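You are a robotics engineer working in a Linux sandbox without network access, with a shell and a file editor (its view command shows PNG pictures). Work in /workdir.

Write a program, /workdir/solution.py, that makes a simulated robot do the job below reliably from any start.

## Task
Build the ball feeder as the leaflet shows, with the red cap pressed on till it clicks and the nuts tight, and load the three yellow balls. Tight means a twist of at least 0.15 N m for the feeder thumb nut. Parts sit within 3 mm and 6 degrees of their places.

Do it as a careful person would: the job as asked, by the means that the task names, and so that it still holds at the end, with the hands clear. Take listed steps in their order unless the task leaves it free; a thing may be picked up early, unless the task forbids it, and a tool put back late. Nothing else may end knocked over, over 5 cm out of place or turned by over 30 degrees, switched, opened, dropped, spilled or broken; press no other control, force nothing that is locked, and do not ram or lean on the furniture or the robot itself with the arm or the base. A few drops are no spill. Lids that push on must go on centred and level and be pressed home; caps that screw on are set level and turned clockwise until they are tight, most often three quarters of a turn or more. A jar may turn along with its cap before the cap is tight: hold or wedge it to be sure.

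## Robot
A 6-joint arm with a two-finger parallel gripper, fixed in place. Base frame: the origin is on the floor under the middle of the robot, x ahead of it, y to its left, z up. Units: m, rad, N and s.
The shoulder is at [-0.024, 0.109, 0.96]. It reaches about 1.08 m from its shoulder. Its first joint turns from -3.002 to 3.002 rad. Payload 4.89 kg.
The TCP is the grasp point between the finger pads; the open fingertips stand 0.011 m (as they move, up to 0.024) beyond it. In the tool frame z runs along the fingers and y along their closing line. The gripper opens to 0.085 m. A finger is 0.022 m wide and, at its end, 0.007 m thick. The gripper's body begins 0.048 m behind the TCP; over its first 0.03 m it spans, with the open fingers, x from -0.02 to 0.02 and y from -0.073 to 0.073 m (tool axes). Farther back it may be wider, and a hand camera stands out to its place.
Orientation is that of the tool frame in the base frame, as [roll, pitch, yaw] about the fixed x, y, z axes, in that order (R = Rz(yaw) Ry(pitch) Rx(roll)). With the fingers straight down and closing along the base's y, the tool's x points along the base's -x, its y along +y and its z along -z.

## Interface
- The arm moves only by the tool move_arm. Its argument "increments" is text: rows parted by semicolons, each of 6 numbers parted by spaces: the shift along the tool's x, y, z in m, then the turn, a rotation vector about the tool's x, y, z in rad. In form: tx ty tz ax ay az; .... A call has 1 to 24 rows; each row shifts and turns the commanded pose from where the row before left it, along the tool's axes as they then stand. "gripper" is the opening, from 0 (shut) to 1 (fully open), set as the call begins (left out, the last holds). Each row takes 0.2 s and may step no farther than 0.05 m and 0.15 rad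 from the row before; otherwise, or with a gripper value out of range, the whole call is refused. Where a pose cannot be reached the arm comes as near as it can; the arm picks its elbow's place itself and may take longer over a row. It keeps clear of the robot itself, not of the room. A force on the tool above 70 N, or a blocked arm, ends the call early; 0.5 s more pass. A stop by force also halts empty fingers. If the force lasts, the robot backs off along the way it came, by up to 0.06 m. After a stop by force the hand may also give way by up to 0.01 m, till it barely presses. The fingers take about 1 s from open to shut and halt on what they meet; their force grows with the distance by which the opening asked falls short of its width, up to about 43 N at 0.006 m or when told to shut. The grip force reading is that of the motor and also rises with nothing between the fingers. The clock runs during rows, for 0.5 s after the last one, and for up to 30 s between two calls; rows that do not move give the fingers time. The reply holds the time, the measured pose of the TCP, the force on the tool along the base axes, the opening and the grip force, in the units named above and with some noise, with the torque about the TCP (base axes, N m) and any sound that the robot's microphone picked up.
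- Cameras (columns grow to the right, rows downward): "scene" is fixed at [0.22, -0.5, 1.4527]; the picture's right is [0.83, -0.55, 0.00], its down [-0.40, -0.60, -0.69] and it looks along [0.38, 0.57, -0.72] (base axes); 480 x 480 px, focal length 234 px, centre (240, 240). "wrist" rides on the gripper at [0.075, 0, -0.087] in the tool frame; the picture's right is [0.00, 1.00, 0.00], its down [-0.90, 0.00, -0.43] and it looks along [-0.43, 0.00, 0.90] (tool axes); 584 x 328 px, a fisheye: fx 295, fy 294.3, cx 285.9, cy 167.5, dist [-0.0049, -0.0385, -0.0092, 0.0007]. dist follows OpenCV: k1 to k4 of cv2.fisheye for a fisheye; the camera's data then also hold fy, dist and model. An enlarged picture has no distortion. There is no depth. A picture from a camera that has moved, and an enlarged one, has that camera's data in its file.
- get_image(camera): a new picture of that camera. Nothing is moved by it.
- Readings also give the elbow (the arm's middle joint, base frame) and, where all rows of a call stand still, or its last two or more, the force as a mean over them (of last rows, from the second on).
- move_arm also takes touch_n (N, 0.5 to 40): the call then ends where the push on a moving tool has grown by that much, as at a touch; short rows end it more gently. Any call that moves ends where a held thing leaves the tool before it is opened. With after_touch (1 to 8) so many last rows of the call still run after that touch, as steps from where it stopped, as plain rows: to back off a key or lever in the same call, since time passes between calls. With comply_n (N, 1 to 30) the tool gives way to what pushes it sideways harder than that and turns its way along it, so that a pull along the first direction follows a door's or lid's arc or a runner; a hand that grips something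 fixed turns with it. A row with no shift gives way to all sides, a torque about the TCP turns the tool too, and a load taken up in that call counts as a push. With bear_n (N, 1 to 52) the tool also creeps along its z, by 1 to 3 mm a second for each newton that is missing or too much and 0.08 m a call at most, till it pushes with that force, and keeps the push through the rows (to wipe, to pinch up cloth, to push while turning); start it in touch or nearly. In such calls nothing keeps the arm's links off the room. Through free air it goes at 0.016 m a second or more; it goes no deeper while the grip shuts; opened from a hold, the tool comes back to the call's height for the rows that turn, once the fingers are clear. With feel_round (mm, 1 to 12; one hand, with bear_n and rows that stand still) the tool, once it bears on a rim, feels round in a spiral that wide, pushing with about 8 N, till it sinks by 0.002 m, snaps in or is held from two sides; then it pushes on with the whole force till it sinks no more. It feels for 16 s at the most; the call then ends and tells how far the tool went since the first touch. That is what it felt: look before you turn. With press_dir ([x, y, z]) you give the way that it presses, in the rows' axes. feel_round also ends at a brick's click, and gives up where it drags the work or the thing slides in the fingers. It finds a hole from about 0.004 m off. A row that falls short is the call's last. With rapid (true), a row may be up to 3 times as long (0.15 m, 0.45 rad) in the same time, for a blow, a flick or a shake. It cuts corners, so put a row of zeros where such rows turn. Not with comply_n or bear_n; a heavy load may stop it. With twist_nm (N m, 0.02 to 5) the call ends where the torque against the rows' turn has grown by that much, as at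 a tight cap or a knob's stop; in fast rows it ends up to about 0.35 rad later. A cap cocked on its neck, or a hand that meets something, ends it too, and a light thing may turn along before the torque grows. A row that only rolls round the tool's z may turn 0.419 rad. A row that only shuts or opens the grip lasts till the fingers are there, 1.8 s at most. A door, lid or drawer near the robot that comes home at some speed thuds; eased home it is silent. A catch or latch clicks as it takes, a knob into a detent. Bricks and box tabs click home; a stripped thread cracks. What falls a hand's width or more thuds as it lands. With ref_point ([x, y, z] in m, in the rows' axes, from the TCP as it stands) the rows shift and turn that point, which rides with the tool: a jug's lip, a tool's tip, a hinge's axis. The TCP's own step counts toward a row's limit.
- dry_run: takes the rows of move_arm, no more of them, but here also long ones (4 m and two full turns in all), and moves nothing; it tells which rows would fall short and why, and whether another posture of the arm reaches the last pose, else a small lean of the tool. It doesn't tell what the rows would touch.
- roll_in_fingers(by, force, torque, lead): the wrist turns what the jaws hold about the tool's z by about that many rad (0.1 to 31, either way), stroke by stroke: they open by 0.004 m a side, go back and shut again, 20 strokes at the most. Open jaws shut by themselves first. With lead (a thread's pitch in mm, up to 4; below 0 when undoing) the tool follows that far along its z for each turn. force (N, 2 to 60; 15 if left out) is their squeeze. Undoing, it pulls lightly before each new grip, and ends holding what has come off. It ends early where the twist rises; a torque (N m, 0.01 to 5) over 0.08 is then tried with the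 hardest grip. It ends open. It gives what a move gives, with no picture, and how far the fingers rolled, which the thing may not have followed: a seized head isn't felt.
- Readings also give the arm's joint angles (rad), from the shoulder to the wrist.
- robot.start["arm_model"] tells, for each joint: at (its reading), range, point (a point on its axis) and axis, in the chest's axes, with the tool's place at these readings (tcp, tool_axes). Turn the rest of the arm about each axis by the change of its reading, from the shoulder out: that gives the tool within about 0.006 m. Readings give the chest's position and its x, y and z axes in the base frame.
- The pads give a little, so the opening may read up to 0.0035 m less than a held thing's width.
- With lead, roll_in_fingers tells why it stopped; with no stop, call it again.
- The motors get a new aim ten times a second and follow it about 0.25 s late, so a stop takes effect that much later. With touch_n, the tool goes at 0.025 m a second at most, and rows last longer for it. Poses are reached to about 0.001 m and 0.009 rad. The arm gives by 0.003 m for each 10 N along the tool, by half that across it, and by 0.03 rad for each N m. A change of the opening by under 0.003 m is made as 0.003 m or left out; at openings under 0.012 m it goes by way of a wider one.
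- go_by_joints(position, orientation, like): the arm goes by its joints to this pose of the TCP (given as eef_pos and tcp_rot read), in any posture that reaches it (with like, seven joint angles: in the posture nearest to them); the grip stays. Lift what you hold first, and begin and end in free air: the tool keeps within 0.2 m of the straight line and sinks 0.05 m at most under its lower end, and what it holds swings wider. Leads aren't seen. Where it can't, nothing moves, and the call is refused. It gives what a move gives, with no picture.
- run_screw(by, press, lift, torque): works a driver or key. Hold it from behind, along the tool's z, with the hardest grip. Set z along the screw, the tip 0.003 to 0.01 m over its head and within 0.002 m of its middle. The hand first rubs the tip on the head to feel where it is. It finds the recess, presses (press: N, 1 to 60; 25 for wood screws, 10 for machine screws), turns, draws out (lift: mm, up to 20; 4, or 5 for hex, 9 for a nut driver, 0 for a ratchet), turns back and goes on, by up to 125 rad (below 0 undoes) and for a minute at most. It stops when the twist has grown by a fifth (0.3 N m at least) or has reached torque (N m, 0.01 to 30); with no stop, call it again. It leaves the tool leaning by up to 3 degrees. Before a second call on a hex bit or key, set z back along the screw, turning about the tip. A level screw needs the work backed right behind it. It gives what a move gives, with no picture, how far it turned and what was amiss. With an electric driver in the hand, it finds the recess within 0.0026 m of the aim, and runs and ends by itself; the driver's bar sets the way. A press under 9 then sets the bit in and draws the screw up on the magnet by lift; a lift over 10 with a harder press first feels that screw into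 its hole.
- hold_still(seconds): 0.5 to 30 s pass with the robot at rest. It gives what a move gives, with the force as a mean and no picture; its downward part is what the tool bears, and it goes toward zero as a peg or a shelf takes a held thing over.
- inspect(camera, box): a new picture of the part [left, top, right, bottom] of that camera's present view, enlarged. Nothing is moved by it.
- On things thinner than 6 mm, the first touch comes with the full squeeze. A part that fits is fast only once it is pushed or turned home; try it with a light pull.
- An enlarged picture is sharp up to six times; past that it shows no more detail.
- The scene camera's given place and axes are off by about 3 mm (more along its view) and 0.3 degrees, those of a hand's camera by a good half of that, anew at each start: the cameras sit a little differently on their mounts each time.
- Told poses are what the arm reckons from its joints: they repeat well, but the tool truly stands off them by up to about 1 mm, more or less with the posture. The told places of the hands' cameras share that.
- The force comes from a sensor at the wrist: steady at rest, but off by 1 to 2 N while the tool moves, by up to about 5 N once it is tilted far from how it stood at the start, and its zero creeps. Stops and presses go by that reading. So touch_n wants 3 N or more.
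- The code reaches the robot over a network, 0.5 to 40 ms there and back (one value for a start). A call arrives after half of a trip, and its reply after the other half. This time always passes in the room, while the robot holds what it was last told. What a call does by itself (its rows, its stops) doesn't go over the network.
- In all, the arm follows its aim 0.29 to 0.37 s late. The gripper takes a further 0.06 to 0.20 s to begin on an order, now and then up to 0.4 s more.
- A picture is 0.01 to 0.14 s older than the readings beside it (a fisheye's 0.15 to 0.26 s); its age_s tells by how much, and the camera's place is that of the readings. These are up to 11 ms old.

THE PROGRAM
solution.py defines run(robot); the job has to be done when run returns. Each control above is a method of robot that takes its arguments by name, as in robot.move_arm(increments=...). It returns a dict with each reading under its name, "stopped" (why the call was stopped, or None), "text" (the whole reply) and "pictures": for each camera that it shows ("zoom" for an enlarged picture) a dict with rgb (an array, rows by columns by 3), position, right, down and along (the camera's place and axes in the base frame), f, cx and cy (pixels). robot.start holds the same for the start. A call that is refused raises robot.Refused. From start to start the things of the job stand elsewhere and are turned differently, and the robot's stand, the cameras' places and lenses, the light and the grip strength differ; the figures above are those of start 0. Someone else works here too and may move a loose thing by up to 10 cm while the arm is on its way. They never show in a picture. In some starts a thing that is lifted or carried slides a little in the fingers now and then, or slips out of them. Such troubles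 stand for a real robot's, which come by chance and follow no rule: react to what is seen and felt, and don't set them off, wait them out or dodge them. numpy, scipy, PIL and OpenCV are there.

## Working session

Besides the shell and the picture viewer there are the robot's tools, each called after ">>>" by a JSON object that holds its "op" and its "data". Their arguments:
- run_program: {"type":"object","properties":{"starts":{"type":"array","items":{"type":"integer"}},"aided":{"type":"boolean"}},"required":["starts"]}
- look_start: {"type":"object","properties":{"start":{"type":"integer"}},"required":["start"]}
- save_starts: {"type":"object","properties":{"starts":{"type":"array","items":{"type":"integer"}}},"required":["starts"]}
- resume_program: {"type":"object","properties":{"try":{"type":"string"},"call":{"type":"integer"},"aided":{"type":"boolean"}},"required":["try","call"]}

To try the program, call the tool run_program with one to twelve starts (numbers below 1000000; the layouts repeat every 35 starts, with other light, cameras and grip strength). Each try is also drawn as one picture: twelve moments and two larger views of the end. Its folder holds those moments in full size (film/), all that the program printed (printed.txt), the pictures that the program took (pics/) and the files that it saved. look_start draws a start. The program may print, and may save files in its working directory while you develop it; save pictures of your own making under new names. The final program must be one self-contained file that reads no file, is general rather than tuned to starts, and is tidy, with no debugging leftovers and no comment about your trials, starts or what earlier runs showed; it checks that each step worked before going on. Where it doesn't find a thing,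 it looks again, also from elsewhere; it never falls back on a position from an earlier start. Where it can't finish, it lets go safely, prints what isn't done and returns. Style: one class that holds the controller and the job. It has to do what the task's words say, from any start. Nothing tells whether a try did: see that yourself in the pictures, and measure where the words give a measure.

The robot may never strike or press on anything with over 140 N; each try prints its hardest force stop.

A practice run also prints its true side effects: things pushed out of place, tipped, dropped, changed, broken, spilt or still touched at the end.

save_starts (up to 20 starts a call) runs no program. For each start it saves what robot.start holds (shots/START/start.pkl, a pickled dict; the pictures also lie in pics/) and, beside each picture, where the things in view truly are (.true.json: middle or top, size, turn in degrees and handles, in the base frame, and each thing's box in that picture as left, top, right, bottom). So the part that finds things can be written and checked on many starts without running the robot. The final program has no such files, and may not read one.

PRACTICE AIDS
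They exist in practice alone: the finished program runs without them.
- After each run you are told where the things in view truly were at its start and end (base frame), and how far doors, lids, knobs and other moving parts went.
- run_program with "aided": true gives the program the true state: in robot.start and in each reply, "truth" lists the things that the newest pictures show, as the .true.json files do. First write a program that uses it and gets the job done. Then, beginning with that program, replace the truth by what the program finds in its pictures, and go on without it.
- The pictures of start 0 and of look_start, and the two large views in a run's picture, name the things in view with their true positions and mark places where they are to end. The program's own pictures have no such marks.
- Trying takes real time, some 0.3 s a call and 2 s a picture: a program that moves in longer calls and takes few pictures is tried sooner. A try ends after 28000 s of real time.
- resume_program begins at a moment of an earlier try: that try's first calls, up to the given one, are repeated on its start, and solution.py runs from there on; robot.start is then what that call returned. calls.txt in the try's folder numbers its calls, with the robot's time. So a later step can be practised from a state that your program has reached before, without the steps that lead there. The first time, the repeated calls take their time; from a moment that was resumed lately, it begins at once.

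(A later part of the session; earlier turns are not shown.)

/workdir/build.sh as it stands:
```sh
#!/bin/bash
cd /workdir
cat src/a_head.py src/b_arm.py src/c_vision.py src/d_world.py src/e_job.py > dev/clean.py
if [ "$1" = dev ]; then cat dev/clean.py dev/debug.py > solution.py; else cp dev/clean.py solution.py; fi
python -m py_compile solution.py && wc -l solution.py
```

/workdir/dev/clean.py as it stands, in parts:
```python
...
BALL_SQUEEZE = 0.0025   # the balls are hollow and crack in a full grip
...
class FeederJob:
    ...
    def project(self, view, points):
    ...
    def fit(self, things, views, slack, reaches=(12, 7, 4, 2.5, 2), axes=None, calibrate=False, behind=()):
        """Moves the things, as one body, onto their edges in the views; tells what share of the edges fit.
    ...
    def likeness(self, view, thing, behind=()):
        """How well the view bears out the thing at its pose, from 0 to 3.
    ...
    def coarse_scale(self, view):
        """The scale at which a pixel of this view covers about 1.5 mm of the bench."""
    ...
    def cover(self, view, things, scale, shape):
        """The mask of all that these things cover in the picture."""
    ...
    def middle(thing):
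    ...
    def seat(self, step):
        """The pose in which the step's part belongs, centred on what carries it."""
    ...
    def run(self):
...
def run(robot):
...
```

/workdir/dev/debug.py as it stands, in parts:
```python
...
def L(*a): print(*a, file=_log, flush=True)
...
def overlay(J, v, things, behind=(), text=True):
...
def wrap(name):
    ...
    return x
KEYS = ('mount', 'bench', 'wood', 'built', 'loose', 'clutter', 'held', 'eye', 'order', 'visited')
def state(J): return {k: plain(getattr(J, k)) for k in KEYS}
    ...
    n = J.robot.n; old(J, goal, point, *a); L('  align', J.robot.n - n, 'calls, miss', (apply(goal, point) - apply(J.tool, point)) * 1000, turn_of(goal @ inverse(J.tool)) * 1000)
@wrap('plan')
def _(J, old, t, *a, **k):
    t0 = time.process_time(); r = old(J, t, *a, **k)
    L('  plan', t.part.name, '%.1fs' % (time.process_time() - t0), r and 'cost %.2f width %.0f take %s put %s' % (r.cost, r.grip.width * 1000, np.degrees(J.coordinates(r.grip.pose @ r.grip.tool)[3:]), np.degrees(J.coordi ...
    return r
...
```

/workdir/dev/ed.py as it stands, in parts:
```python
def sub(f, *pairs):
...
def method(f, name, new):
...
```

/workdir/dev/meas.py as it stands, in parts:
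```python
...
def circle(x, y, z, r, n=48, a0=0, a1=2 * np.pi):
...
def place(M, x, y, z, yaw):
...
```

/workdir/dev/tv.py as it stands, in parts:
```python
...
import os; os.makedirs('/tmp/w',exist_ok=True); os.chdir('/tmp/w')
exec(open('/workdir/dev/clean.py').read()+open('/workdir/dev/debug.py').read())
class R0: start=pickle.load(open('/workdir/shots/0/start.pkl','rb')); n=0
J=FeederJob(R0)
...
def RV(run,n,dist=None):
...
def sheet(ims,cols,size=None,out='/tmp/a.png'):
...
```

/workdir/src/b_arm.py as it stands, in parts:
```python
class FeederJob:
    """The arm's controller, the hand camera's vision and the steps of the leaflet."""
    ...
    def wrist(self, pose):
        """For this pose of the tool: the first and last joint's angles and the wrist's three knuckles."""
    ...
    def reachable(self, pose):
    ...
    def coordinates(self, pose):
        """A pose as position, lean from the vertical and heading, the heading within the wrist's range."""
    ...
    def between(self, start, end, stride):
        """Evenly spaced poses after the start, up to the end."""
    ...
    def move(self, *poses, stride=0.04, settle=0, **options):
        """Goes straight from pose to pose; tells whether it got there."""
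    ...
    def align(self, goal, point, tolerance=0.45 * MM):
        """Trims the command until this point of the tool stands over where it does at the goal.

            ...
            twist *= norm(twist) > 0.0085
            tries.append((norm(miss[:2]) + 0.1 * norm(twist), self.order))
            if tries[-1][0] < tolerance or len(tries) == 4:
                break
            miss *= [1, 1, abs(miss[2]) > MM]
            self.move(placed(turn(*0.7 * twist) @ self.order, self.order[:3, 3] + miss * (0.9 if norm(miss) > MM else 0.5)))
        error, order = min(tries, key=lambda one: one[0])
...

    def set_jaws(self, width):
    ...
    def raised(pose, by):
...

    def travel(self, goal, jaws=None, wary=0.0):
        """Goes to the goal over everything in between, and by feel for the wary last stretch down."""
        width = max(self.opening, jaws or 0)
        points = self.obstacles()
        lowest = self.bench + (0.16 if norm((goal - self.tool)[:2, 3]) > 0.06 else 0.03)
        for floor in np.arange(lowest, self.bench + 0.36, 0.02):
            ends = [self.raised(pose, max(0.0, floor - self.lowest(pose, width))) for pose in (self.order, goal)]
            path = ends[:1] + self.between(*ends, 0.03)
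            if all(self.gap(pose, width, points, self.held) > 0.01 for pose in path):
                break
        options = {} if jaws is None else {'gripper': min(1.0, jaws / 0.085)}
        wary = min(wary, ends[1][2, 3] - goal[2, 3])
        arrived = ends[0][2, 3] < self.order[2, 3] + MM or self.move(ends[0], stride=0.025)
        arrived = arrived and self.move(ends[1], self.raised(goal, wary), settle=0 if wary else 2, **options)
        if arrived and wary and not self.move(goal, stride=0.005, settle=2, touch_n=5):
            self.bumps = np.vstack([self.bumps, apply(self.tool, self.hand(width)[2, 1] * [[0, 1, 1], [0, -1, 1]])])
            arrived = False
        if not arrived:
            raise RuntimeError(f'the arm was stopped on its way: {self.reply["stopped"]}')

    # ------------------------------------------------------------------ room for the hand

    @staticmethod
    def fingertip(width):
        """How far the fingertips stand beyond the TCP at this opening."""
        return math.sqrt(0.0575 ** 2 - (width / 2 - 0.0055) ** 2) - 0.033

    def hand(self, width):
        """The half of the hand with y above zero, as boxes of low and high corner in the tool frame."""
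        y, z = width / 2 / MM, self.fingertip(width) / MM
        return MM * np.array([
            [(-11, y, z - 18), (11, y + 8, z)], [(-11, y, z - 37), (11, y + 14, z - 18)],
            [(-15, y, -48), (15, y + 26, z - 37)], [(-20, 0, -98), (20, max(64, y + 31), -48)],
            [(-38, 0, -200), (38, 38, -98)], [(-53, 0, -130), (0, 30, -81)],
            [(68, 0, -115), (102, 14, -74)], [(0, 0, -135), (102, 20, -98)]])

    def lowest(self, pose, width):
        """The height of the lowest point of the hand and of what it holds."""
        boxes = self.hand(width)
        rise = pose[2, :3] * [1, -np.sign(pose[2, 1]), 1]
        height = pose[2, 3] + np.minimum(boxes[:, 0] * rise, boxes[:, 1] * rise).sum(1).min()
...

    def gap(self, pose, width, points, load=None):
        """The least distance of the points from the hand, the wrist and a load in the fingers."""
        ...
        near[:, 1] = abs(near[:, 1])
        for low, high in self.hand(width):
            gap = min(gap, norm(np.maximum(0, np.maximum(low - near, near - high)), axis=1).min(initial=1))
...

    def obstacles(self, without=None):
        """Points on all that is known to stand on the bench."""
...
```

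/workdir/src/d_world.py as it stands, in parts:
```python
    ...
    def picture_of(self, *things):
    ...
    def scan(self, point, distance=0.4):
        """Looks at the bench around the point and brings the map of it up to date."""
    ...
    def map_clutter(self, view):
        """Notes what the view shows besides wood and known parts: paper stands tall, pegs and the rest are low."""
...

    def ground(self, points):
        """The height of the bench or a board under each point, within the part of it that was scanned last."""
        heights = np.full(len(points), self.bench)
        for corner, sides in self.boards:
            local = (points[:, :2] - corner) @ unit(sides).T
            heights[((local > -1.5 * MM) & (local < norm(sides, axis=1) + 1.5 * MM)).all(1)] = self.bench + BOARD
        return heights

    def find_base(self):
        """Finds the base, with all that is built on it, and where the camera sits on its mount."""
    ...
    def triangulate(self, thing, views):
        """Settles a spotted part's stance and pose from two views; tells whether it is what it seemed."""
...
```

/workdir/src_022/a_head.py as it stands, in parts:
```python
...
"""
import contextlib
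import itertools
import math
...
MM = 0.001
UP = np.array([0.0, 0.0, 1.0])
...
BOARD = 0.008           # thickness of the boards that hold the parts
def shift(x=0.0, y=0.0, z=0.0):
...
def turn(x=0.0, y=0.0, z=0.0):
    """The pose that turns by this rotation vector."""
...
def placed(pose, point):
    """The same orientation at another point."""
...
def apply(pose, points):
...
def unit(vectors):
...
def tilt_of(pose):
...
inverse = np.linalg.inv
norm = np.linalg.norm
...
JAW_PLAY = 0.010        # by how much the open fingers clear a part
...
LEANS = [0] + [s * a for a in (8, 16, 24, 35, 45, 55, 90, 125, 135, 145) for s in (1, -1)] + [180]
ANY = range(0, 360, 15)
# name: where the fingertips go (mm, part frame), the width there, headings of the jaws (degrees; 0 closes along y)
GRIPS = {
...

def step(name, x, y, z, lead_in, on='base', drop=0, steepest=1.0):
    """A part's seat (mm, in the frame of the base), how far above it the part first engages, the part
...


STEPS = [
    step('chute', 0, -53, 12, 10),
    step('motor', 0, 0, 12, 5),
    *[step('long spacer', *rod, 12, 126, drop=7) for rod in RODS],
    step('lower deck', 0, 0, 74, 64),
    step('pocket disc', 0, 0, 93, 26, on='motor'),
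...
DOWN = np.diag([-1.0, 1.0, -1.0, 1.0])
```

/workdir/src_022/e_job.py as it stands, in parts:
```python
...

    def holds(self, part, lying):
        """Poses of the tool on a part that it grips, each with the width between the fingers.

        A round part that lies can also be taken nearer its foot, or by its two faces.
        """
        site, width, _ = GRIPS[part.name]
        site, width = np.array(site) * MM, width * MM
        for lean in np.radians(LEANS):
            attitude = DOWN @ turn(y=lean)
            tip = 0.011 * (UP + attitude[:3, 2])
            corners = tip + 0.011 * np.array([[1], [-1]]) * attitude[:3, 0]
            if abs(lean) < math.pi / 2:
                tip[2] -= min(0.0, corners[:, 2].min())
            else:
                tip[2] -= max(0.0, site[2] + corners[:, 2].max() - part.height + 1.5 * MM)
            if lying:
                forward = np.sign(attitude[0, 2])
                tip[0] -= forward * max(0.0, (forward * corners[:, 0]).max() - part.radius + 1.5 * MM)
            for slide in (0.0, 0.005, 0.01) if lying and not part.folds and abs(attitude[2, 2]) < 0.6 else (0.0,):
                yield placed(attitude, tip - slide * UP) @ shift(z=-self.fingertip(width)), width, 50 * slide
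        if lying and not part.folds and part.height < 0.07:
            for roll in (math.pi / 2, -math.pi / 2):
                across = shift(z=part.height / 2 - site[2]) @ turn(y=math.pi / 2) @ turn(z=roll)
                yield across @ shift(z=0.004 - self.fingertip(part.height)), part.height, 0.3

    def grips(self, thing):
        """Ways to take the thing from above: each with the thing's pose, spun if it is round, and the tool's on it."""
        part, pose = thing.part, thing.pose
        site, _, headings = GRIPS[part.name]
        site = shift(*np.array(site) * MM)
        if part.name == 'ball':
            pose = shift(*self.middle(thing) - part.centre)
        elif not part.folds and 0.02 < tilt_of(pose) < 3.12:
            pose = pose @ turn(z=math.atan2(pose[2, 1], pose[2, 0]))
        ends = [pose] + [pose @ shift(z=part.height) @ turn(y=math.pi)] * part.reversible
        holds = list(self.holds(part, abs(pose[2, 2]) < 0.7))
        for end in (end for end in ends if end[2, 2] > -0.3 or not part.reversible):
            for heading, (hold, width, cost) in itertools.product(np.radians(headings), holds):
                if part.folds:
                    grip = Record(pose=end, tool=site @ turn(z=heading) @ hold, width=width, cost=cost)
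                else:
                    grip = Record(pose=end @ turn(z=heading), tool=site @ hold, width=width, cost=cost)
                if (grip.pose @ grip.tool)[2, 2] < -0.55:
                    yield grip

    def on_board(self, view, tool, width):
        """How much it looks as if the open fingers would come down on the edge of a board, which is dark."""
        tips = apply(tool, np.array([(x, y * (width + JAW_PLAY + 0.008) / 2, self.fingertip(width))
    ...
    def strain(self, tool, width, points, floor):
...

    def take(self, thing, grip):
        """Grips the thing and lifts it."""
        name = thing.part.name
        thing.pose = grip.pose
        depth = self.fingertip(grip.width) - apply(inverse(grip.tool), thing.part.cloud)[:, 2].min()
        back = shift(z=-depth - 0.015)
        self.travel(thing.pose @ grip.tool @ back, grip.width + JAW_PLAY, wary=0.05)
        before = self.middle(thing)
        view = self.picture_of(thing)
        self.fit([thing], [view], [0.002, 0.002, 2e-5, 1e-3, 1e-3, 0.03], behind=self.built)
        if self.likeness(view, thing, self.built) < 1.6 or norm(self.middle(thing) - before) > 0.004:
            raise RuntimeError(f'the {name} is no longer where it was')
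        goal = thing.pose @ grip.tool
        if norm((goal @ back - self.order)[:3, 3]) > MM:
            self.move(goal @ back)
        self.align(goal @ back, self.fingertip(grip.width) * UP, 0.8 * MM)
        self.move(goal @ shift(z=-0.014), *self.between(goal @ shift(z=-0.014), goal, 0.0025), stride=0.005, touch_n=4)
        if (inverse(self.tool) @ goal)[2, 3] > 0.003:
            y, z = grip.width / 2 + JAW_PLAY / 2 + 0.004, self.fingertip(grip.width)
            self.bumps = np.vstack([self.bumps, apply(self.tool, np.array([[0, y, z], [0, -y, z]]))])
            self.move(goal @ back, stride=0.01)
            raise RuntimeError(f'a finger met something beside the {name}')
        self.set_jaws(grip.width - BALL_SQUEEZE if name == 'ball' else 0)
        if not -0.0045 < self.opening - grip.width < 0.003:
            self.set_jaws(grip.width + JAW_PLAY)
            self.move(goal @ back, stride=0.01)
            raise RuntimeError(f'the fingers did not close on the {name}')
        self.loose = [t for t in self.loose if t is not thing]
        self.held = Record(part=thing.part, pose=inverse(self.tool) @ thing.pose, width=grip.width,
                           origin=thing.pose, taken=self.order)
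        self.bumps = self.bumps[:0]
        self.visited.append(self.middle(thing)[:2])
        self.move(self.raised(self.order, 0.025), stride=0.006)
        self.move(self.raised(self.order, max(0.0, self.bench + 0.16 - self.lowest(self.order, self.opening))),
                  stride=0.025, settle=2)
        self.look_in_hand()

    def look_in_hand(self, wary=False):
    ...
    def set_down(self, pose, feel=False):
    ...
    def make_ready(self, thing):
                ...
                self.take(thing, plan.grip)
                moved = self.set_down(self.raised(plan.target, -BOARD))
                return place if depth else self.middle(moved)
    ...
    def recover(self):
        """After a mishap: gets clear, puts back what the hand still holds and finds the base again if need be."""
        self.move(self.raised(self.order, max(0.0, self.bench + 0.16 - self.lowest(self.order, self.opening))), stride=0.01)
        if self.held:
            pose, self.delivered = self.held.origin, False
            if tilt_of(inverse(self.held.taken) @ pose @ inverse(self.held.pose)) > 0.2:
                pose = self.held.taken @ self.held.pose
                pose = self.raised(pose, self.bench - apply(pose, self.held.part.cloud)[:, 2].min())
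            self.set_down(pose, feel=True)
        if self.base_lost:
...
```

```bash
cd /workdir && cp -r src src_022b && cat > /tmp/e1.py <<'EOF'
exec(open('/workdir/dev/ed.py').read())
s=open('/workdir/src/a_head.py').read()
a=s.index("# name: where the fingertips go"); b=s.index("def step(")
s=s[:a]+'''# name: where the fingertips go (mm, part frame), the heights between which the pads can bear, the width there,
# and the headings of the jaws (degrees; 0 closes along y)
GRIPS = {
    'chute': ((0, 20, 14), (0, 30), 49.5, (90, 270)),
    'motor': ((0, 0, 62), (57, 98), 8, (0, 90, 180, 270)),
    'long spacer': ((0, 0, 51), (0, 62), 15, ANY),
    'lower deck': ((0, 0, 7), (5, 19), 24, ANY),
    'pocket disc': ((0, 0, 9.8), (10, 18), 24, ANY),
    'cap': ((0, 0, 2), (2, 11.5), 17, ANY),
    'short spacer': ((0, 0, 25), (0, 42), 15, ANY),
    'top deck': ((40, 0, 7), (7, 17), 56, (60, 75, 90, 105, 120, 240, 255, 270, 285, 300)),
    'nut': ((0, 0, 4), (4, 15.3), 23.5, ANY),
    'tube': ((0, 0, 52), (0, 80), 48.4, ANY),
    'collar': ((0, 0, 10), (18, 26), 59, ANY),
    'ball': ((0, 0, 15), (17, 22), 40, ANY),
}


'''+s[b:]
s=s.replace("import contextlib\n","import collections\nimport contextlib\n")
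open('/workdir/src/a_head.py','w').write(s)

method('b_arm.py','hand','''    def hand(self, width, play=0.0):
        """The half of the hand with y above zero, as boxes of low and high corner in the tool frame.

        With play, the fingers take up all the room from this width to that much more.
        """
        y, out, z = width / 2 / MM, (width + play) / 2 / MM, self.fingertip(width) / MM
        return MM * np.array([
            [(-11, y, z - 18), (11, out + 8, z)], [(-11, y, z - 37), (11, out + 14, z - 18)],
            [(-15, y, -48), (15, out + 26, z - 37)], [(-20, 0, -98), (20, max(64, out + 31), -48)],
            [(-38, 0, -200), (38, 38, -98)], [(-53, 0, -130), (0, 30, -81)],
            [(68, 0, -115), (102, 14, -74)], [(0, 0, -135), (102, 20, -98)]])
''')
sub('b_arm.py','def gap(self, pose, width, points, load=None):','def gap(self, pose, width, points, load=None, play=0.0):',
 'for low, high in self.hand(width):','for low, high in self.hand(width, play):',
 "            miss *= [1, 1, abs(miss[2]) > MM]\n","",
 "            tries.append((norm(miss[:2]) + 0.1","            miss *= [1, 1, abs(miss[2]) > MM]\n            tries.append((norm(miss) + 0.1")
method('b_arm.py','travel','''    def travel(self, goal, jaws=None, wary=0.0):
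        """Goes to the goal over everything in between, and by feel for the wary last stretch down.

        A part is carried no higher than need be.
        """
        width, points = max(self.opening, jaws or 0), self.obstacles()
        floor = self.headroom() if norm((goal - self.tool)[:2, 3]) > 0.06 else self.bench + 0.03
        path, heights = [self.order] + self.between(self.order, goal, 0.03), []
        for pose in path:
            if self.held:
                pose = self.raised(pose, min(self.order[2, 3], goal[2, 3]) - pose[2, 3])
            pose = self.raised(pose, max(0.0, floor - self.lowest(pose, width)))
            while self.gap(pose, width, points, self.held) < (0.022 if self.held else 0.01) and pose[2, 3] < self.bench + 0.4:
                pose = self.raised(pose, 0.015)
            heights.append(pose[2, 3])
        heights = ndimage.maximum_filter1d(heights, 3)
        heights = np.minimum(np.maximum.accumulate(heights), np.maximum.accumulate(heights[::-1])[::-1])
        path = [self.raised(pose, height - pose[2, 3]) for pose, height in zip(path, heights)]
        options = {} if jaws is None else {'gripper': min(1.0, jaws / 0.085)}
        wary = min(wary, max(0.0, heights[-1] - goal[2, 3]))
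        arrived = heights[0] < self.order[2, 3] + MM or self.move(path[0], stride=0.025)
        arrived = arrived and self.move(*path[1:], self.raised(goal, wary), settle=0 if wary else 2, **options)
        if arrived and wary and not self.move(goal, stride=0.005, settle=2, touch_n=5):
            self.note_bump()
            arrived = False
        if not arrived:
            raise RuntimeError(f'the arm was stopped on its way: {self.reply["stopped"]}')

    def headroom(self):
        """The height for an empty hand to travel at, or one that takes a load over any part whose place isn't known."""
        unknown = (collections.Counter(step.name for step in STEPS[len(self.built):])
                   - collections.Counter(t.part.name for t in self.loose if t.score > 2.75))
        return self.bench + (0.03 + max([0.03] + [self.parts[name].height for name in unknown]) if self.held else 0.16)

    def rise(self):
        """Goes straight up to the height for travelling."""
        self.move(self.raised(self.order, max(0.0, self.headroom() - self.lowest(self.order, self.opening))),
                  stride=0.015, settle=2)

    def note_bump(self):
        """Notes that one of the fingertips has met something unseen."""
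        y, z = self.opening / 2 + 0.004, self.fingertip(self.opening)
        self.bumps = np.vstack([self.bumps, apply(self.tool, np.array([(0, y, z), (0, -y, z)]))])
''')

method('d_world.py','ground','''    def ground(self, points):
        """The height of the bench, the base plate or, where it was scanned last, a board under each point."""
        heights = np.full(len(points), self.bench)
        for corner, sides in self.boards:
            local = (points[:, :2] - corner) @ unit(sides).T
            heights[((local > -1.5 * MM) & (local < norm(sides, axis=1) + 1.5 * MM)).all(1)] = self.bench + BOARD
        heights[(abs(apply(inverse(self.built[0].pose), points)[:, :2]) < (0.097, 0.09)).all(1)] = self.bench + 0.012
        return heights
''')

method('e_job.py','holds','''    def holds(self, part, lying):
        """Poses of the tool on a part, relative to its grip's site, each with the width between the fingers, the
        line that the pads bear on and a cost.

        A round part that lies can also be taken nearer its foot, or by its two faces.
        """
        site, band, width, _ = GRIPS[part.name]
        site, width = site[2] * MM, width * MM
        line = (np.arange(band[0] + 0.25, band[1], 0.5)[:, None] * MM - site) * UP
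        for lean in np.radians(LEANS):
            attitude = DOWN @ turn(y=lean)
            tip = 0.011 * (UP + attitude[:3, 2])
            corners = tip[2] + 0.011 * np.array([1, -1]) * attitude[2, 0]
            if abs(lean) < math.pi / 2:
                tip[2] -= min(0.0, corners.min())
            else:
                tip[2] -= max(0.0, site + corners.max() - part.height + 1.5 * MM)
            for slide in np.arange(0, min(0.021, part.height), 0.004) if lying and not part.folds else (0.0,):
                yield placed(attitude, tip - slide * UP) @ shift(z=-self.fingertip(width)), width, line, 10 * slide
        if lying and not part.folds and part.height < 0.07:
            for roll in (math.pi / 2, -math.pi / 2):
                across = shift(z=part.height / 2 - site) @ turn(y=math.pi / 2) @ turn(z=roll)
                line = apply(across, np.arange(-6.75, 7, 0.5)[:, None] * MM * UP)
                yield across @ shift(z=0.006 - self.fingertip(part.height)), part.height, line, 0.3
''')
method('e_job.py','grips','''    def grips(self, thing):
        """Ways to take the thing from above: each with the thing's pose, spun if it is round, and the tool's on it."""
        part, pose = thing.part, thing.pose
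        site, _, _, headings = GRIPS[part.name]
        if part.name == 'ball':
            pose = shift(*self.middle(thing) - part.centre)
        elif not part.folds and 0.02 < tilt_of(pose) < 3.12:
            pose = pose @ turn(z=math.atan2(pose[2, 1], pose[2, 0]))
        ends = [pose] + [pose @ shift(z=part.height) @ turn(y=math.pi)] * part.reversible
        holds = list(self.holds(part, abs(pose[2, 2]) < 0.7))
        for end in (end for end in ends if end[2, 2] > -0.3 or not part.reversible):
            for heading, (hold, width, line, cost) in itertools.product(np.radians(headings), holds):
                spin, frame = turn(z=heading), shift(*np.array(site) * MM)
                spun, frame = (end, frame @ spin) if part.folds else (end @ spin, frame)
                if (spun @ frame @ hold)[2, 2] < -0.55:
                    yield Record(pose=spun, tool=frame @ hold, width=width, line=apply(frame, line), cost=cost)

    def firmness(self, grip, tool):
        """How well the pads bear on the part with the tool at this pose, from 0 to 1."""
        x, _, z = apply(inverse(tool) @ grip.pose, grip.line).T
        return min(1.0, ((abs(x) < 0.0105) & (z < self.fingertip(grip.width))).sum() / min(len(x), 20))
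''')
method('e_job.py','on_board','')
method('e_job.py','strain','''    def strain(self, tool, width, play, points):
        """What it costs to come down to this pose of the tool and leave it; infinite if it can't be done."""
        way = [tool, tool @ shift(z=-0.03), self.raised(tool @ shift(z=-0.03), 0.06)]
        high = self.raised(tool, max(0.0, self.bench + 0.24 - tool[2, 3]))
        gap = min(self.gap(tool, width, points, play=play), 0.03)
        if gap < 1.5 * MM or not all(self.reachable(pose) for pose in way + [high]):
            return math.inf
        gap = min(gap, *(self.gap(pose, width + play, points) for pose in way[1:]))
        if gap < 1.5 * MM:
            return math.inf
        return 3 * max(0.0, 1 - gap / 0.008) ** 2 + 0.3 * (1 - gap / 0.03) + 0.05 * abs(self.wrist(tool)[1])

    def takes(self, thing, snug=False):
        """The grips that can be made on the thing where it lies, the easiest first.

        If snug, the fingers may also open less and come down off centre, to get into a tight place.
        """
        points = self.obstacles(without=thing)
        points = points[norm(points - self.middle(thing), axis=1) < 0.4]
        own = apply(thing.pose, thing.part.cloud)
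        level = abs(math.sin(2 * tilt_of(thing.pose))) < 0.1 or thing.part.name == 'ball'
        floor = apply(thing.pose, thing.part.skin)[:, 2].min() if level else self.bench
        heading = self.coordinates(self.tool)[5]
        styles = [(0.0, JAW_PLAY, 0.0)] + [(aside, 0.0055, 1 + 100 * abs(aside)) for aside in (0, 0.006, -0.006)] * snug
        found = []
        for grip, (aside, play, cost) in itertools.product(self.grips(thing), styles):
            take = grip.pose @ grip.tool @ shift(x=aside)
            slant = tilt_of(take @ DOWN)
            if cost and slant > 0.45:
                continue
            soles = np.array([(x, side * y, z) for low, high in self.hand(grip.width, play)[:3] for side in (1, -1)
                              for x in np.linspace(low[0], high[0], 5) for y in (low[1], high[1]) for z in [high[2]]])
            soles = apply(take, soles)
            lift = max(0.0, (np.maximum(self.ground(soles), floor) + 1.5 * MM - soles[:, 2]).max())
            take = self.raised(take, lift)
            firmness = self.firmness(grip, take)
            if (firmness < 0.45 or self.lowest(take, grip.width + play) < self.bench + MM
                    or self.gap(take, grip.width + play, own) < 0.5 * MM):
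                continue
            cost += (grip.cost + self.strain(take, grip.width, play, points) + 2 * slant ** 2 + slant + 20 * lift
                     + 3 * (1 - firmness) + 0.03 * abs(self.coordinates(take)[5] - heading))
            if cost < math.inf:
                found.append(Record(**{**vars(grip), 'tool': inverse(grip.pose) @ take, 'play': play, 'cost': cost}))
        return sorted(found, key=lambda grip: grip.cost)
''')
method('e_job.py','plan','''    def plan(self, thing, grips, targets, steepest=1.0):
        """The best of the grips to take the thing to one of the target poses, or None."""
        points = self.obstacles(without=thing)
        points = points[norm(points - targets[0][:3, 3], axis=1) < 0.4]
        best, costs = Record(cost=math.inf), {}
        for grip, target in itertools.product(grips, targets):
            put = target @ grip.tool
            slant = tilt_of(put @ DOWN)
            cost = grip.cost + 2 * slant ** 2
            if cost < best.cost and slant <= steepest:
                key = tuple(put.round(3).ravel())
                if key not in costs:
                    clear = self.lowest(put, grip.width + JAW_PLAY) > apply(target, thing.part.skin)[:, 2].min() + MM / 2
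                    costs[key] = self.strain(put, grip.width, JAW_PLAY, points) if clear else math.inf
                cost += costs[key] + 0.03 * abs(self.coordinates(put)[5] - self.coordinates(grip.pose @ grip.tool)[5])
                if cost < best.cost:
                    best = Record(cost=cost, grip=grip, target=target)
        return best if best.cost < math.inf else None
''')
EOF
python3 /tmp/e1.py; grep -n "self.plan(\|plan_move\|on_board\|JAW_PLAY" src/*.py
```

```text
src/a_head.py:135:JAW_PLAY = 0.010        # by how much the open fingers clear a part
src/e_job.py:74:        styles = [(0.0, JAW_PLAY, 0.0)] + [(aside, 0.0055, 1 + 100 * abs(aside)) for aside in (0, 0.006, -0.006)] * snug
src/e_job.py:108:                    clear = self.lowest(put, grip.width + JAW_PLAY) > apply(target, thing.part.skin)[:, 2].min() + MM / 2
src/e_job.py:109:                    costs[key] = self.strain(put, grip.width, JAW_PLAY, points) if clear else math.inf
src/e_job.py:123:        self.travel(thing.pose @ grip.tool @ back, grip.width + JAW_PLAY, wary=0.05)
src/e_job.py:135:            y, z = grip.width / 2 + JAW_PLAY / 2 + 0.004, self.fingertip(grip.width)
src/e_job.py:141:            self.set_jaws(grip.width + JAW_PLAY)
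src/e_job.py:189:        self.set_jaws(held.width + JAW_PLAY)
src/e_job.py:256:    def plan_move(self, thing, spot):
src/e_job.py:261:            plan = self.plan(thing, [shift(*spot + (lift + BOARD) * UP) @ turn(z=a) @ turn(y=tilt) @ shift(*-part.centre)
src/e_job.py:269:        plan = self.plan_move(thing, spot)
src/e_job.py:272:            take, width = plan.grip.pose @ plan.grip.tool, plan.grip.width + JAW_PLAY
src/e_job.py:282:            plan = self.plan_move(thing, spot)
src/e_job.py:322:            plan = self.plan(thing, [seat @ spin for spin in spins], step.steepest)
```

```bash
cd /workdir && cat > /tmp/e2.py <<'EOF'
exec(open('/workdir/dev/ed.py').read())
method('e_job.py','holds','''    def holds(self, part, lying):
        """Poses of the tool on a part, relative to its grip's site, each with the width between the fingers, the
        line that the pads bear on and a cost.

        Leaning fingers may take a round part off centre, and one that lies can also be taken by its two faces.
        """
        site, band, width, _ = GRIPS[part.name]
        site, width = site[2] * MM, width * MM
        line = (np.arange(band[0] + 0.25, band[1], 0.5)[:, None] * MM - site) * UP
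        for lean in np.radians(LEANS):
            attitude = DOWN @ turn(y=lean)
            tip = 0.011 * (UP + attitude[:3, 2])
            corners = tip[2] + 0.011 * np.array([1, -1]) * attitude[2, 0]
            if abs(lean) < math.pi / 2:
                tip[2] -= min(0.0, corners.min())
            else:
                tip[2] -= max(0.0, site + corners.max() - part.height + 1.5 * MM)
            way, span = (UP, 0.021) if lying else (np.array([np.sign(attitude[0, 2]), 0, 0]), 0.009)
            for off in np.arange(0, span, 0.002) if 0.5 < abs(lean) < 2.6 and not part.folds else (0.0,):
                yield placed(attitude, tip - off * way) @ shift(z=-self.fingertip(width)), width, line, 10 * off
        if lying and not part.folds and part.height < 0.07:
            for roll in (math.pi / 2, -math.pi / 2):
                across = shift(z=part.height / 2 - site) @ turn(y=math.pi / 2) @ turn(z=roll)
                line = apply(across, np.arange(-6.75, 7, 0.5)[:, None] * MM * UP)
                yield across @ shift(z=0.006 - self.fingertip(part.height)), part.height, line, 0.3
''')
method('e_job.py','take','''    def take(self, thing, grip):
        """Grips the thing and lifts it."""
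        name, jaws = thing.part.name, grip.width + grip.play
        thing.pose = grip.pose
        depth = self.fingertip(grip.width) - apply(inverse(grip.tool), thing.part.cloud)[:, 2].min()
        back = shift(z=-depth - 0.015)
        self.travel(thing.pose @ grip.tool @ back, jaws, wary=0.05)
        before = self.middle(thing)
        view = self.picture_of(thing)
        self.fit([thing], [view], [0.002, 0.002, 2e-5, 1e-3, 1e-3, 0.03], behind=self.built)
        if self.likeness(view, thing, self.built) < 1.6 or norm(self.middle(thing) - before) > 0.004:
            raise RuntimeError(f'the {name} is no longer where it was')
        grip.pose, goal = thing.pose, thing.pose @ grip.tool
        if norm((goal @ back - self.order)[:3, 3]) > MM:
            self.move(goal @ back)
        self.align(goal @ back, self.fingertip(grip.width) * UP, 0.8 * MM)
        self.move(goal @ shift(z=-0.014), *self.between(goal @ shift(z=-0.014), goal, 0.0025), stride=0.005, touch_n=4)
        if (inverse(self.tool) @ goal)[2, 3] > 0.003:
            if self.firmness(grip, self.tool @ shift(z=-MM)) < 0.45:
                self.note_bump()
                self.move(goal @ back, stride=0.01)
                raise RuntimeError(f'a finger met something beside the {name}')
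            self.move(self.order @ shift(z=-MM))
        self.set_jaws(grip.width - BALL_SQUEEZE if name == 'ball' else 0)
        if not -0.0045 < self.opening - grip.width < 0.003:
            self.set_jaws(jaws)
            self.move(goal @ back, stride=0.01)
            raise RuntimeError(f'the fingers did not close on the {name}')
        self.loose = [t for t in self.loose if t is not thing]
        self.held = Record(part=thing.part, pose=inverse(self.tool) @ thing.pose, width=grip.width,
                           origin=thing.pose, taken=self.order)
        self.bumps = self.bumps[:0]
        self.visited.append(self.middle(thing)[:2])
        self.move(self.raised(self.order, 0.025), stride=0.006)
        self.rise()
        self.look_in_hand()
''')
method('e_job.py','plan_move','''    def plan_move(self, thing, spot):
        """A plan that stands the thing up at the spot, or else lays it on its side or its head there, or None.

        A squat part may be let go at a slant, from which it drops into the stance by itself.
        """
        part = thing.part
        slants = (0.0, 0.35, -0.35) if part.height < 2 * part.radius and not part.folds else (0.0,)
        stances = [(0.0,)] if part.folds else [(0.0,), (math.pi / 2, -math.pi / 2), (math.pi,)]
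        for snug in (False, True):
            grips = self.takes(thing, snug)
            for tilts, slant in itertools.product(stances, slants):
                targets = [placed(turn(z=a) @ turn(y=tilt + slant), spot) @ shift(*-part.centre)
                           for a in np.radians(ANY) for tilt in tilts]
                plan = self.plan(thing, grips, [self.grounded(part, pose) for pose in targets])
                if plan:
                    return plan

    def grounded(self, part, pose):
        """The part's pose, raised or lowered till it touches the bench."""
        return self.raised(pose, self.bench - apply(pose, part.skin)[:, 2].min())
''')
sub('e_job.py',"plan.grip.width + JAW_PLAY\n            return min","plan.grip.width + plan.grip.play\n            return min",
 "self.set_down(self.raised(plan.target, -BOARD))","self.set_down(plan.target)",
 "plan = self.plan(thing, [seat @ spin for spin in spins], step.steepest)","plan = self.plan(thing, self.takes(thing), [seat @ spin for spin in spins], step.steepest)",
 """                pose = self.held.taken @ self.held.pose
                pose = self.raised(pose, self.bench - apply(pose, self.held.part.cloud)[:, 2].min())
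""","""                pose = self.grounded(self.held.part, self.held.taken @ self.held.pose)
""",
 "        self.move(self.raised(self.order, max(0.0, self.bench + 0.16 - self.lowest(self.order, self.opening))), stride=0.01)\n        if self.held:","        self.rise()\n        if self.held:",
 """            soles = np.array([(x, side * y, z) for low, high in self.hand(grip.width, play)[:3] for side in (1, -1)
                              for x in np.linspace(low[0], high[0], 5) for y in (low[1], high[1]) for z in [high[2]]])
            soles = apply(take, soles)
""","""            soles = apply(take, np.array([(x * high[0], side * y, high[2]) for low, high in self.hand(grip.width, play)[:3]
                                          for x in (-1, -0.5, 0, 0.5, 1) for y in (low[1], high[1]) for side in (1, -1)]))
""",
 "            clear = self.lowest(put, grip.width + JAW_PLAY) > apply(target, thing.part.skin)[:, 2].min() + MM / 2","            clear = self.lowest(put, grip.width + JAW_PLAY) > apply(target, thing.part.cloud)[:, 2].min() + MM / 2")
sub('/workdir/dev/debug.py',"@wrap('plan')\n","""@wrap('takes')
def _(J, old, t, *a, **k):
    t0 = time.process_time(); r = old(J, t, *a, **k); L('  takes', t.part.name, a, len(r), '%.1fs' % (time.process_time() - t0)); return r
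@wrap('plan')
""","""    L('  plan', t.part.name, '%.1fs' % (time.process_time() - t0), r and 'cost %.2f width %.0f take %s put %s' % (r.cost, r.grip.width * 1000, np.degrees(J.coordinates(r.grip.pose @ r.grip.tool)[3:]), np.degrees(J.coordinates(r.target @ r.grip.tool)[3:])))""",
"""    if r: L('  plan', t.part.name, '%.1fs' % (time.process_time() - t0), 'cost %.2f width %.0f play %.0f firm %.2f low %.1f take %s put %s to tilt %.0f' % (r.cost, r.grip.width * 1000, r.grip.play * 1000, J.firmness(r.grip, r.grip.pose @ r.grip.tool), 1000 * (J.lowest(r.grip.pose @ r.grip.tool, r.grip.width) - J.bench), np.degrees(J.coordinates(r.grip.pose @ r.grip.tool)[3:]), np.degrees(J.coordinates(r.target @ r.grip.tool)[3:]), np.degrees(tilt_of(r.target))))""",
"'order', 'visited')","'order', 'visited', 'boards')")
EOF
python3 /tmp/e2.py && ./build.sh dev && for r in 022_start46 022_start49 022_start53 022_start36 022_start54; do echo == $r; grep -E "^  (tri|plan)" runs/$r/log.txt | awk '/tri/ && ($0 !~ /tilt 0.0/) {print; getline; print}' | cut -c1-170 | head -24; done
```

```text
1694 solution.py
== 022_start46
  tri cap True view 199 mid [659.75  91.28 748.55] foot -0.2 tilt 94.2 like 2.30 views 197 199 0.5s
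  plan cap 0.0s None
  tri cap True view 206 mid [659.94  91.66 748.62] foot 0.2 tilt 90.0 like 2.33 views 204 206 0.5s
  plan cap 0.1s None
  tri cap True view 218 mid [659.34  92.57 747.67] foot -1.6 tilt 82.4 like 2.17 views 216 218 0.4s
  plan cap 0.0s None
  tri cap True view 229 mid [659.43  91.8  748.35] foot -0.4 tilt 88.4 like 2.18 views 227 229 0.4s
  plan cap 0.2s None
  tri cap True view 241 mid [659.8   91.74 748.8 ] foot 0.2 tilt 90.0 like 2.50 views 239 241 0.5s
  plan cap 0.2s None
  tri cap True view 248 mid [659.63  91.68 748.8 ] foot 0.2 tilt 90.0 like 2.47 views 246 248 0.6s
  plan cap 0.2s None
  tri cap True view 259 mid [660.37  91.37 748.44] foot 0.2 tilt 90.0 like 2.66 views 257 259 0.6s
  plan cap 0.2s None
  tri cap True view 270 mid [660.08  91.33 748.8 ] foot 0.2 tilt 90.0 like 2.57 views 268 270 0.6s
  plan cap 0.2s None
  tri cap True view 275 mid [660.21  91.3  748.8 ] foot 0.2 tilt 90.0 like 2.56 views 273 275 0.5s
  plan cap 0.2s None
  tri cap True view 286 mid [659.97  91.36 748.79] foot 0.2 tilt 90.0 like 2.56 views 284 286 0.5s
  plan cap 0.2s None
  tri cap True view 291 mid [660.1   91.26 748.8 ] foot 0.2 tilt 90.0 like 2.58 views 289 291 0.5s
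  plan cap 0.2s None
  tri cap True view 302 mid [660.72  91.3  749.58] foot 0.5 tilt 105.7 like 2.26 views 300 302 0.5s
  plan cap 0.0s None
== 022_start49
  tri chute True view 24 mid [572.67 -57.63 763.85] foot -0.4 tilt 17.3 like 2.76 views 22 24 0.8s
  plan chute 0.1s cost 1.04 width 50 take [   0.26  -17.32 -181.09] put [-0.03  0.   -0.08]
  tri long spacer True view 137 mid [856.75  66.56 747.55] foot 0.2 tilt 89.9 like 2.59 views 135 137 0.4s
  plan long spacer 0.3s cost 8.34 width 15 take [ -8.94 -36.49 -38.89] put [ 38.87  38.89 -45.01]
  tri long spacer True view 149 mid [856.96  66.26 747.45] foot 0.2 tilt 90.0 like 2.68 views 147 149 0.4s
  plan long spacer 0.1s None
  tri long spacer True view 166 mid [856.9   66.28 747.4 ] foot 0.2 tilt 90.0 like 2.72 views 164 166 0.4s
  plan long spacer 0.2s None
  tri long spacer True view 189 mid [612.45   5.94 755.5 ] foot 8.2 tilt 90.0 like 2.69 views 187 189 0.4s
  plan long spacer 0.5s cost 3.56 width 15 take [-25.11 -24.38 -45.84] put [ 38.87  38.89 -45.01]
  tri long spacer True view 202 mid [615.95   4.18 754.19] foot 6.8 tilt 89.6 like 2.62 views 200 202 0.4s
  plan long spacer 0.4s cost 3.60 width 15 take [-25.34 -24.7  -45.74] put [ 38.87  38.89 -45.01]
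  tri long spacer False view 229 mid [474.67 -64.93 785.11] foot 14.3 tilt 0.9 like 1.29 views 227 229 0.3s
  tri long spacer False view 234 mid [ 476.03 -121.73  782.94] foot 12.2 tilt 0.0 like 1.30 views 232 234 0.3s
  tri long spacer False view 252 mid [ 458.85 -200.46  788.5 ] foot 21.5 tilt 42.2 like 1.51 views 250 252 0.4s
  tri long spacer False view 257 mid [ 468.59 -203.88  791.45] foot 20.8 tilt 0.0 like 1.27 views 255 257 0.3s
  tri long spacer True view 307 mid [774.98 934.07 775.41] foot 4.1 tilt 7.1 like 2.17 views 305 307 0.3s
  plan long spacer 0.2s None
== 022_start53
  tri cap True view 221 mid [700.28 -37.46 754.44] foot 7.6 tilt 1.7 like 2.79 views 219 221 0.5s
  plan cap 1.0s cost 0.82 width 17 take [  7.96   4.11 -53.34] put [-1.96  7.65 13.36]
  tri nut True view 407 mid [734.35  12.2  755.68] foot 7.2 tilt 2.8 like 2.49 views 405 407 0.7s
  plan nut 0.3s cost 0.44 width 24 take [  1.66  -2.2  -37.92] put [-0.11 -0.13 -1.35]
  tri nut True view 440 mid [598.01 -10.64 748.83] foot 0.1 tilt 176.0 like 2.39 views 438 440 0.9s
  plan nut 0.0s None
  tri nut True view 451 mid [598.03 -10.66 748.25] foot -0.5 tilt 176.2 like 2.38 views 449 451 0.9s
  plan nut 0.0s None
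  tri nut True view 456 mid [598.05 -10.85 748.26] foot -0.4 tilt 176.7 like 2.45 views 454 456 0.9s
  plan nut 0.0s None
  tri nut True view 467 mid [597.98 -10.66 748.48] foot -0.4 tilt 175.7 like 2.45 views 465 467 0.9s
  plan nut 0.0s None
  tri nut True view 472 mid [598.08 -10.55 748.06] foot -0.8 tilt 175.5 like 2.50 views 470 472 0.9s
  plan nut 0.0s None
  tri nut True view 483 mid [598.17 -10.6  748.08] foot -0.8 tilt 175.7 like 2.45 views 481 483 1.0s
  plan nut 0.0s None
  tri nut True view 488 mid [598.03 -10.65 748.59] foot -0.2 tilt 175.9 like 2.40 views 486 488 0.9s
  plan nut 0.0s None
  tri nut True view 499 mid [598.33 -10.69 748.  ] foot -0.7 tilt 176.4 like 2.48 views 497 499 0.9s
  plan nut 0.0s None
  tri nut True view 504 mid [598.27 -10.89 748.1 ] foot -0.8 tilt 175.7 like 2.44 views 502 504 0.8s
  plan nut 0.0s None
  tri nut True view 515 mid [598.32 -10.76 748.1 ] foot -0.6 tilt 176.7 like 2.48 views 513 515 0.9s
  plan nut 0.0s None
== 022_start36
  tri short spacer True view 291 mid [ 800.13 -195.08  747.83] foot 0.2 tilt 90.0 like 2.72 views 289 291 0.5s
  plan short spacer 0.2s None
  tri short spacer True view 298 mid [ 800.11 -195.09  747.92] foot 0.2 tilt 90.0 like 2.70 views 296 298 0.5s
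  plan short spacer 0.2s None
  tri tube True view 303 mid [ 824.31 -163.07  764.57] foot 0.2 tilt 90.0 like 2.11 views 301 303 0.7s
  plan tube 0.2s cost 4.34 width 48 take [-18.06 -33.09  -3.58] put [ 27.5   47.63 -30.  ]
  tri short spacer True view 332 mid [ 800.34 -194.7   747.9 ] foot 0.2 tilt 90.0 like 2.72 views 330 332 0.6s
  plan short spacer 0.6s cost 4.95 width 15 take [ -16.12  -44.06 -179.35] put [  0.09 -45.04   0.18]
  tri short spacer True view 347 mid [ 808.02 -191.47  747.89] foot 0.2 tilt 90.0 like 2.76 views 345 347 0.4s
  plan short spacer 0.4s cost 4.32 width 15 take [  22.26  -30.43 -168.86] put [  0.13 -55.04   0.18]
  tri short spacer True view 360 mid [ 810.32 -190.13  747.64] foot 0.2 tilt 90.0 like 2.74 views 358 360 0.5s
  plan short spacer 0.5s cost 3.77 width 15 take [   7.6   -34.16 -167.45] put [  0.13 -55.04   0.18]
  tri nut True view 473 mid [525.72  33.12 752.53] foot 1.5 tilt 161.0 like 2.08 views 471 473 0.8s
  plan nut 0.0s None
  tri nut True view 484 mid [525.82  33.45 751.75] foot 1.3 tilt 164.5 like 2.06 views 482 484 0.8s
  plan nut 0.0s None
  tri nut True view 498 mid [522.28  37.56 751.63] foot 0.2 tilt 90.0 like 2.38 views 496 498 0.7s
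  plan nut 0.0s None
  tri nut True view 509 mid [522.21  37.49 751.55] foot 0.2 tilt 90.0 like 2.39 views 507 509 1.0s
  plan nut 0.4s cost 5.26 width 24 take [-44.42  -7.2  -80.79] put [ 11.65  43.47 -15.  ]
== 022_start54
  tri nut True view 417 mid [ 459.54 -180.6   751.38] foot 0.2 tilt 90.0 like 2.26 views 415 417 0.6s
  plan nut 0.0s None
  tri nut True view 424 mid [ 459.45 -180.77  751.26] foot 0.2 tilt 90.0 like 2.23 views 422 424 0.6s
  plan nut 0.0s None
  tri nut False view 438 mid [ 326.62 -220.59  777.29] foot 26.1 tilt 90.0 like 1.30 views 436 438 0.6s
  tri nut False view 443 mid [ 357.92 -308.15  765.17] foot 14.0 tilt 90.0 like 1.58 views 441 443 0.7s
  tri nut False view 448 mid [ 375.3  -343.13  759.47] foot 8.2 tilt 90.0 like 1.67 views 446 448 0.6s
  tri nut True view 453 mid [ 459.54 -180.39  751.4 ] foot 0.2 tilt 90.0 like 2.26 views 451 453 0.9s
  tri nut True view 460 mid [ 459.47 -180.44  751.26] foot -0.1 tilt 93.9 like 2.30 views 458 460 0.7s
  plan nut 0.0s None
  tri nut True view 485 mid [584.79 390.35 759.39] foot 8.2 tilt 90.0 like 2.33 views 483 485 0.9s
  plan nut 0.0s None
  tri nut True view 496 mid [585.   390.06 759.42] foot 8.2 tilt 90.0 like 2.35 views 494 496 0.9s
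  plan nut 0.1s None
  tri nut True view 518 mid [620.74 496.77 762.6 ] foot 11.0 tilt 95.0 like 2.25 views 516 518 0.9s
  plan nut 0.0s None
  tri nut True view 525 mid [621.8  496.45 759.55] foot 8.2 tilt 90.0 like 2.33 views 523 525 0.9s
  plan nut 0.2s cost 3.22 width 24 take [ 17.71 -30.19  30.4 ] put [-27.5   47.63  30.  ]
```

```bash
cd /workdir && cat > dev/cases.py <<'EOF'
exec(open('/workdir/dev/tv.py').read())
import re
def cases(pat='02*'):
    for f in sorted(glob.glob('/workdir/runs/%s/log.txt'%pat)):
        for l in open(f):
            m=re.match(r'  tri (.*) (True|False) view \d+ mid \[(.*)\] foot (\S+) tilt (\S+) like (\S+) views (\d+) (\d+)',l)
            if m: yield Record(run=f.split('/')[-2],name=m[1],ok=m[2]=='True',mid=np.array(m[3].split(),float)/1000,foot=float(m[4]),tilt=float(m[5]),like=float(m[6]),a=int(m[7]),b=int(m[8]))
def redo(c):
    second=RV(c.run,c.b); first=RV(c.run,c.a); J.order=J.tool
    J.survey=lambda *a,**k: first
    FeederJob.scan(J,c.mid)
    t=min((t for t in J.loose if t.part.name==c.name and t.view is first),key=lambda t:norm(J.middle(t)-c.mid),default=None)
    if t is None: return None,first,second
    t.ok=J.triangulate(t,(first,second)); t.score=max(t.score,3)
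    mask=J.cover(first,[t],J.coarse_scale(first),t.mask.shape)
    J.loose=[o for o in J.loose if o is t or o.view is not first or mask[o.mask>0].mean()<.5]; J.map_clutter(first)
    return t,first,second
def direct(t):
    step=next(s for s in STEPS[len(J.built)-1:] if s.name==t.part.name)
    try: seat=J.raised(J.seat(step),step.drop)
    except StopIteration: return None
    return J.plan(t,J.takes(t),[seat@turn(z=a) for a in np.arange(0,math.tau-.01,math.tau/(t.part.folds or 24))],step.steepest)
def draw(v,t,p,half=70):
    im=overlay(J,v,[t],text=False); z=4; c=J.project(v,J.middle(t))
    im=cv2.warpAffine(im,np.float32([[z,0,half*z-z*c[0]],[0,z,half*z-z*c[1]]]),(2*half*z,2*half*z),flags=cv2.INTER_CUBIC)
    px=lambda p:np.int32((J.project(v,p)-c+half)*z)
    for q in J.clutter:
        if norm(q[:2]-J.middle(t)[:2])<.08: cv2.circle(im,tuple(px(np.r_[q[:2],J.bench+.02])),3,(0,255,255),-1)
    for k,s in J.boards: cv2.polylines(im,[px(np.c_[np.array([k+s[1]*.2,k,k+s[0],k+s[0]+s[1]*.2]),[J.bench+BOARD]*4])],False,(80,80,255),2)
    if p:
        T=p.grip.pose@p.grip.tool; (x0,y0,_),(x1,y1,zz)=J.hand(p.grip.width,p.grip.play)[0]
        for s in (1,-1): cv2.polylines(im,[px(apply(T,np.array([(x0,s*y0,zz),(x1,s*y0,zz),(x1,s*y1,zz),(x0,s*y1,zz)])))],True,(255,255,0),2)
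    return im
EOF
cat > /tmp/t1.py <<'EOF'
exec(open('/workdir/dev/cases.py').read())
L=lambda *a:None
want={('022_start46',199),('022_start46',241),('022_start49',137),('022_start49',189),('022_start53',440),('022_start36',291),('022_start36',332),('022_start36',473),('022_start36',498),('022_start54',417),('022_start54',485),('021_start0',266),('021_start13',417),('021_start7',277),('022_start36',303),('022_start49',24)}
ims=[]
for c in cases():
    if (c.run,c.b) in want:
        L=lambda *a:None
        t,a,b=redo(c); print('==',c.run,c.b,c.name,'tilt %.0f'%np.degrees(tilt_of(t.pose)))
        L=print
        p=direct(t); how='direct'
        if not p: p=J.plan_move(t,np.array([J.built[0].pose[0,3],J.built[0].pose[1,3]+.33,J.bench])); how='move' if p else 'none'
        im=draw(a,t,p); cv2.putText(im,'%s %d %s'%(c.run[4:],c.b,how),(5,30),0,1,(255,255,255),2); ims.append(im)
sheet(ims,4,380)
EOF
python3 /tmp/t1.py
```

```text
== 021_start0 266 short spacer tilt 90
  takes short spacer () 350 1.9s
  plan short spacer 2.4s cost 4.18 width 15 play 10 firm 1.00 low 1.7 take [ 43.17  12.72 -73.59] put [ -4.4  -44.88  -5.44] to tilt 0
== 021_start13 417 nut tilt 90
  takes nut () 6 0.3s
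  takes nut (False,) 6 0.3s
  plan nut 0.0s cost 1.44 width 16 play 10 firm 0.90 low 9.5 take [-0.   -0.   87.85] put [19.37  5.19 15.  ] to tilt 110
== 021_start7 277 short spacer tilt 65
  takes short spacer () 71 1.1s
  takes short spacer (False,) 71 1.1s
  plan short spacer 0.3s cost 2.04 width 15 play 10 firm 1.00 low 11.2 take [ 25.18  -1.21 -92.76] put [ 0. -0. 30.] to tilt 90
== 022_start36 291 short spacer tilt 90
  takes short spacer () 0 0.7s
  takes short spacer (False,) 0 0.8s
  takes short spacer (True,) 4 1.1s
  plan short spacer 0.1s cost 4.81 width 42 play 6 firm 0.50 low 9.5 take [-0.   -0.   84.18] put [ 0.  0. 30.] to tilt 90
== 022_start36 303 tube tilt 90
  takes tube () 225 2.3s
  plan tube 0.1s cost 3.69 width 48 play 10 firm 1.00 low 3.0 take [-18.06 -33.09  -3.58] put [ 27.33  47.66 -29.85] to tilt 0
== 022_start36 332 short spacer tilt 90
  takes short spacer () 158 0.9s
  plan short spacer 0.6s cost 4.45 width 15 play 10 firm 1.00 low 1.7 take [  -3.41  -34.83 -185.59] put [  0.13 -55.04   0.18] to tilt 0
== 022_start36 473 nut tilt 161
  takes nut () 98 0.7s
  takes nut (False,) 98 0.7s
  plan nut 0.5s cost 4.58 width 24 play 10 firm 0.60 low 2.9 take [-46.25 -10.83 -99.27] put [ 30.31  17.5  -60.  ] to tilt 90
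== 022_start36 498 nut tilt 90
  takes nut () 92 0.6s
  takes nut (False,) 92 0.6s
  plan nut 0.2s cost 4.12 width 24 play 10 firm 0.95 low 1.7 take [-34.55  -5.6  -80.8 ] put [-47.63 -27.5  120.  ] to tilt 0
== 022_start46 199 cap tilt 94
  takes cap () 1 0.2s
  takes cap (False,) 1 0.3s
  plan cap 0.1s cost 4.62 width 13 play 10 firm 0.50 low 7.0 take [  17.97  -41.42 -150.64] put [-0. -0. 30.] to tilt 90
== 022_start46 241 cap tilt 90
  takes cap () 0 0.3s
  takes cap (False,) 0 0.3s
  takes cap (True,) 4 0.4s
  plan cap 0.1s cost 2.57 width 17 play 6 firm 1.00 low 3.0 take [ -7.17  13.18 118.54] put [-0. -0. 45.] to tilt 90
== 022_start49 24 chute tilt 17
  takes chute () 16 0.1s
  plan chute 0.0s cost 1.38 width 50 play 10 firm 1.00 low 12.4 take [   0.26  -17.32 -181.09] put [-0.03  0.   -0.08] to tilt 0
== 022_start49 137 long spacer tilt 90
  takes long spacer () 81 1.1s
  takes long spacer (False,) 81 1.1s
  plan long spacer 0.8s cost 0.65 width 15 play 10 firm 1.00 low 1.7 take [  0.08   0.12 -34.12] put [  0.   0. -45.] to tilt 90
== 022_start49 189 long spacer tilt 90
  takes long spacer () 325 1.5s
  plan long spacer 2.0s cost 4.15 width 15 play 10 firm 1.00 low 9.7 take [ 25.11  24.38 -45.84] put [ -0.01 -55.     0.02] to tilt 0
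== 022_start53 440 nut tilt 176
  takes nut () 268 1.3s
  takes nut (False,) 268 1.3s
  plan nut 1.2s cost 4.78 width 24 play 10 firm 0.45 low 2.4 take [-11.74 -39.29 -16.64] put [ 38.97  22.5  -60.  ] to tilt 90
== 022_start54 417 nut tilt 90
  takes nut () 20 0.4s
  takes nut (False,) 20 0.4s
  plan nut 0.0s cost 0.31 width 24 play 10 firm 1.00 low 9.5 take [-0.   -0.   -5.19] put [ 0.  0. 30.] to tilt 90
== 022_start54 485 nut tilt 90
  takes nut () 67 0.7s
  takes nut (False,) 67 0.6s
  plan nut 0.1s cost 2.56 width 24 play 10 firm 1.00 low 9.7 take [ 34.16   7.64 -77.4 ] put [ 17.47 -30.26  30.  ] to tilt 20
```

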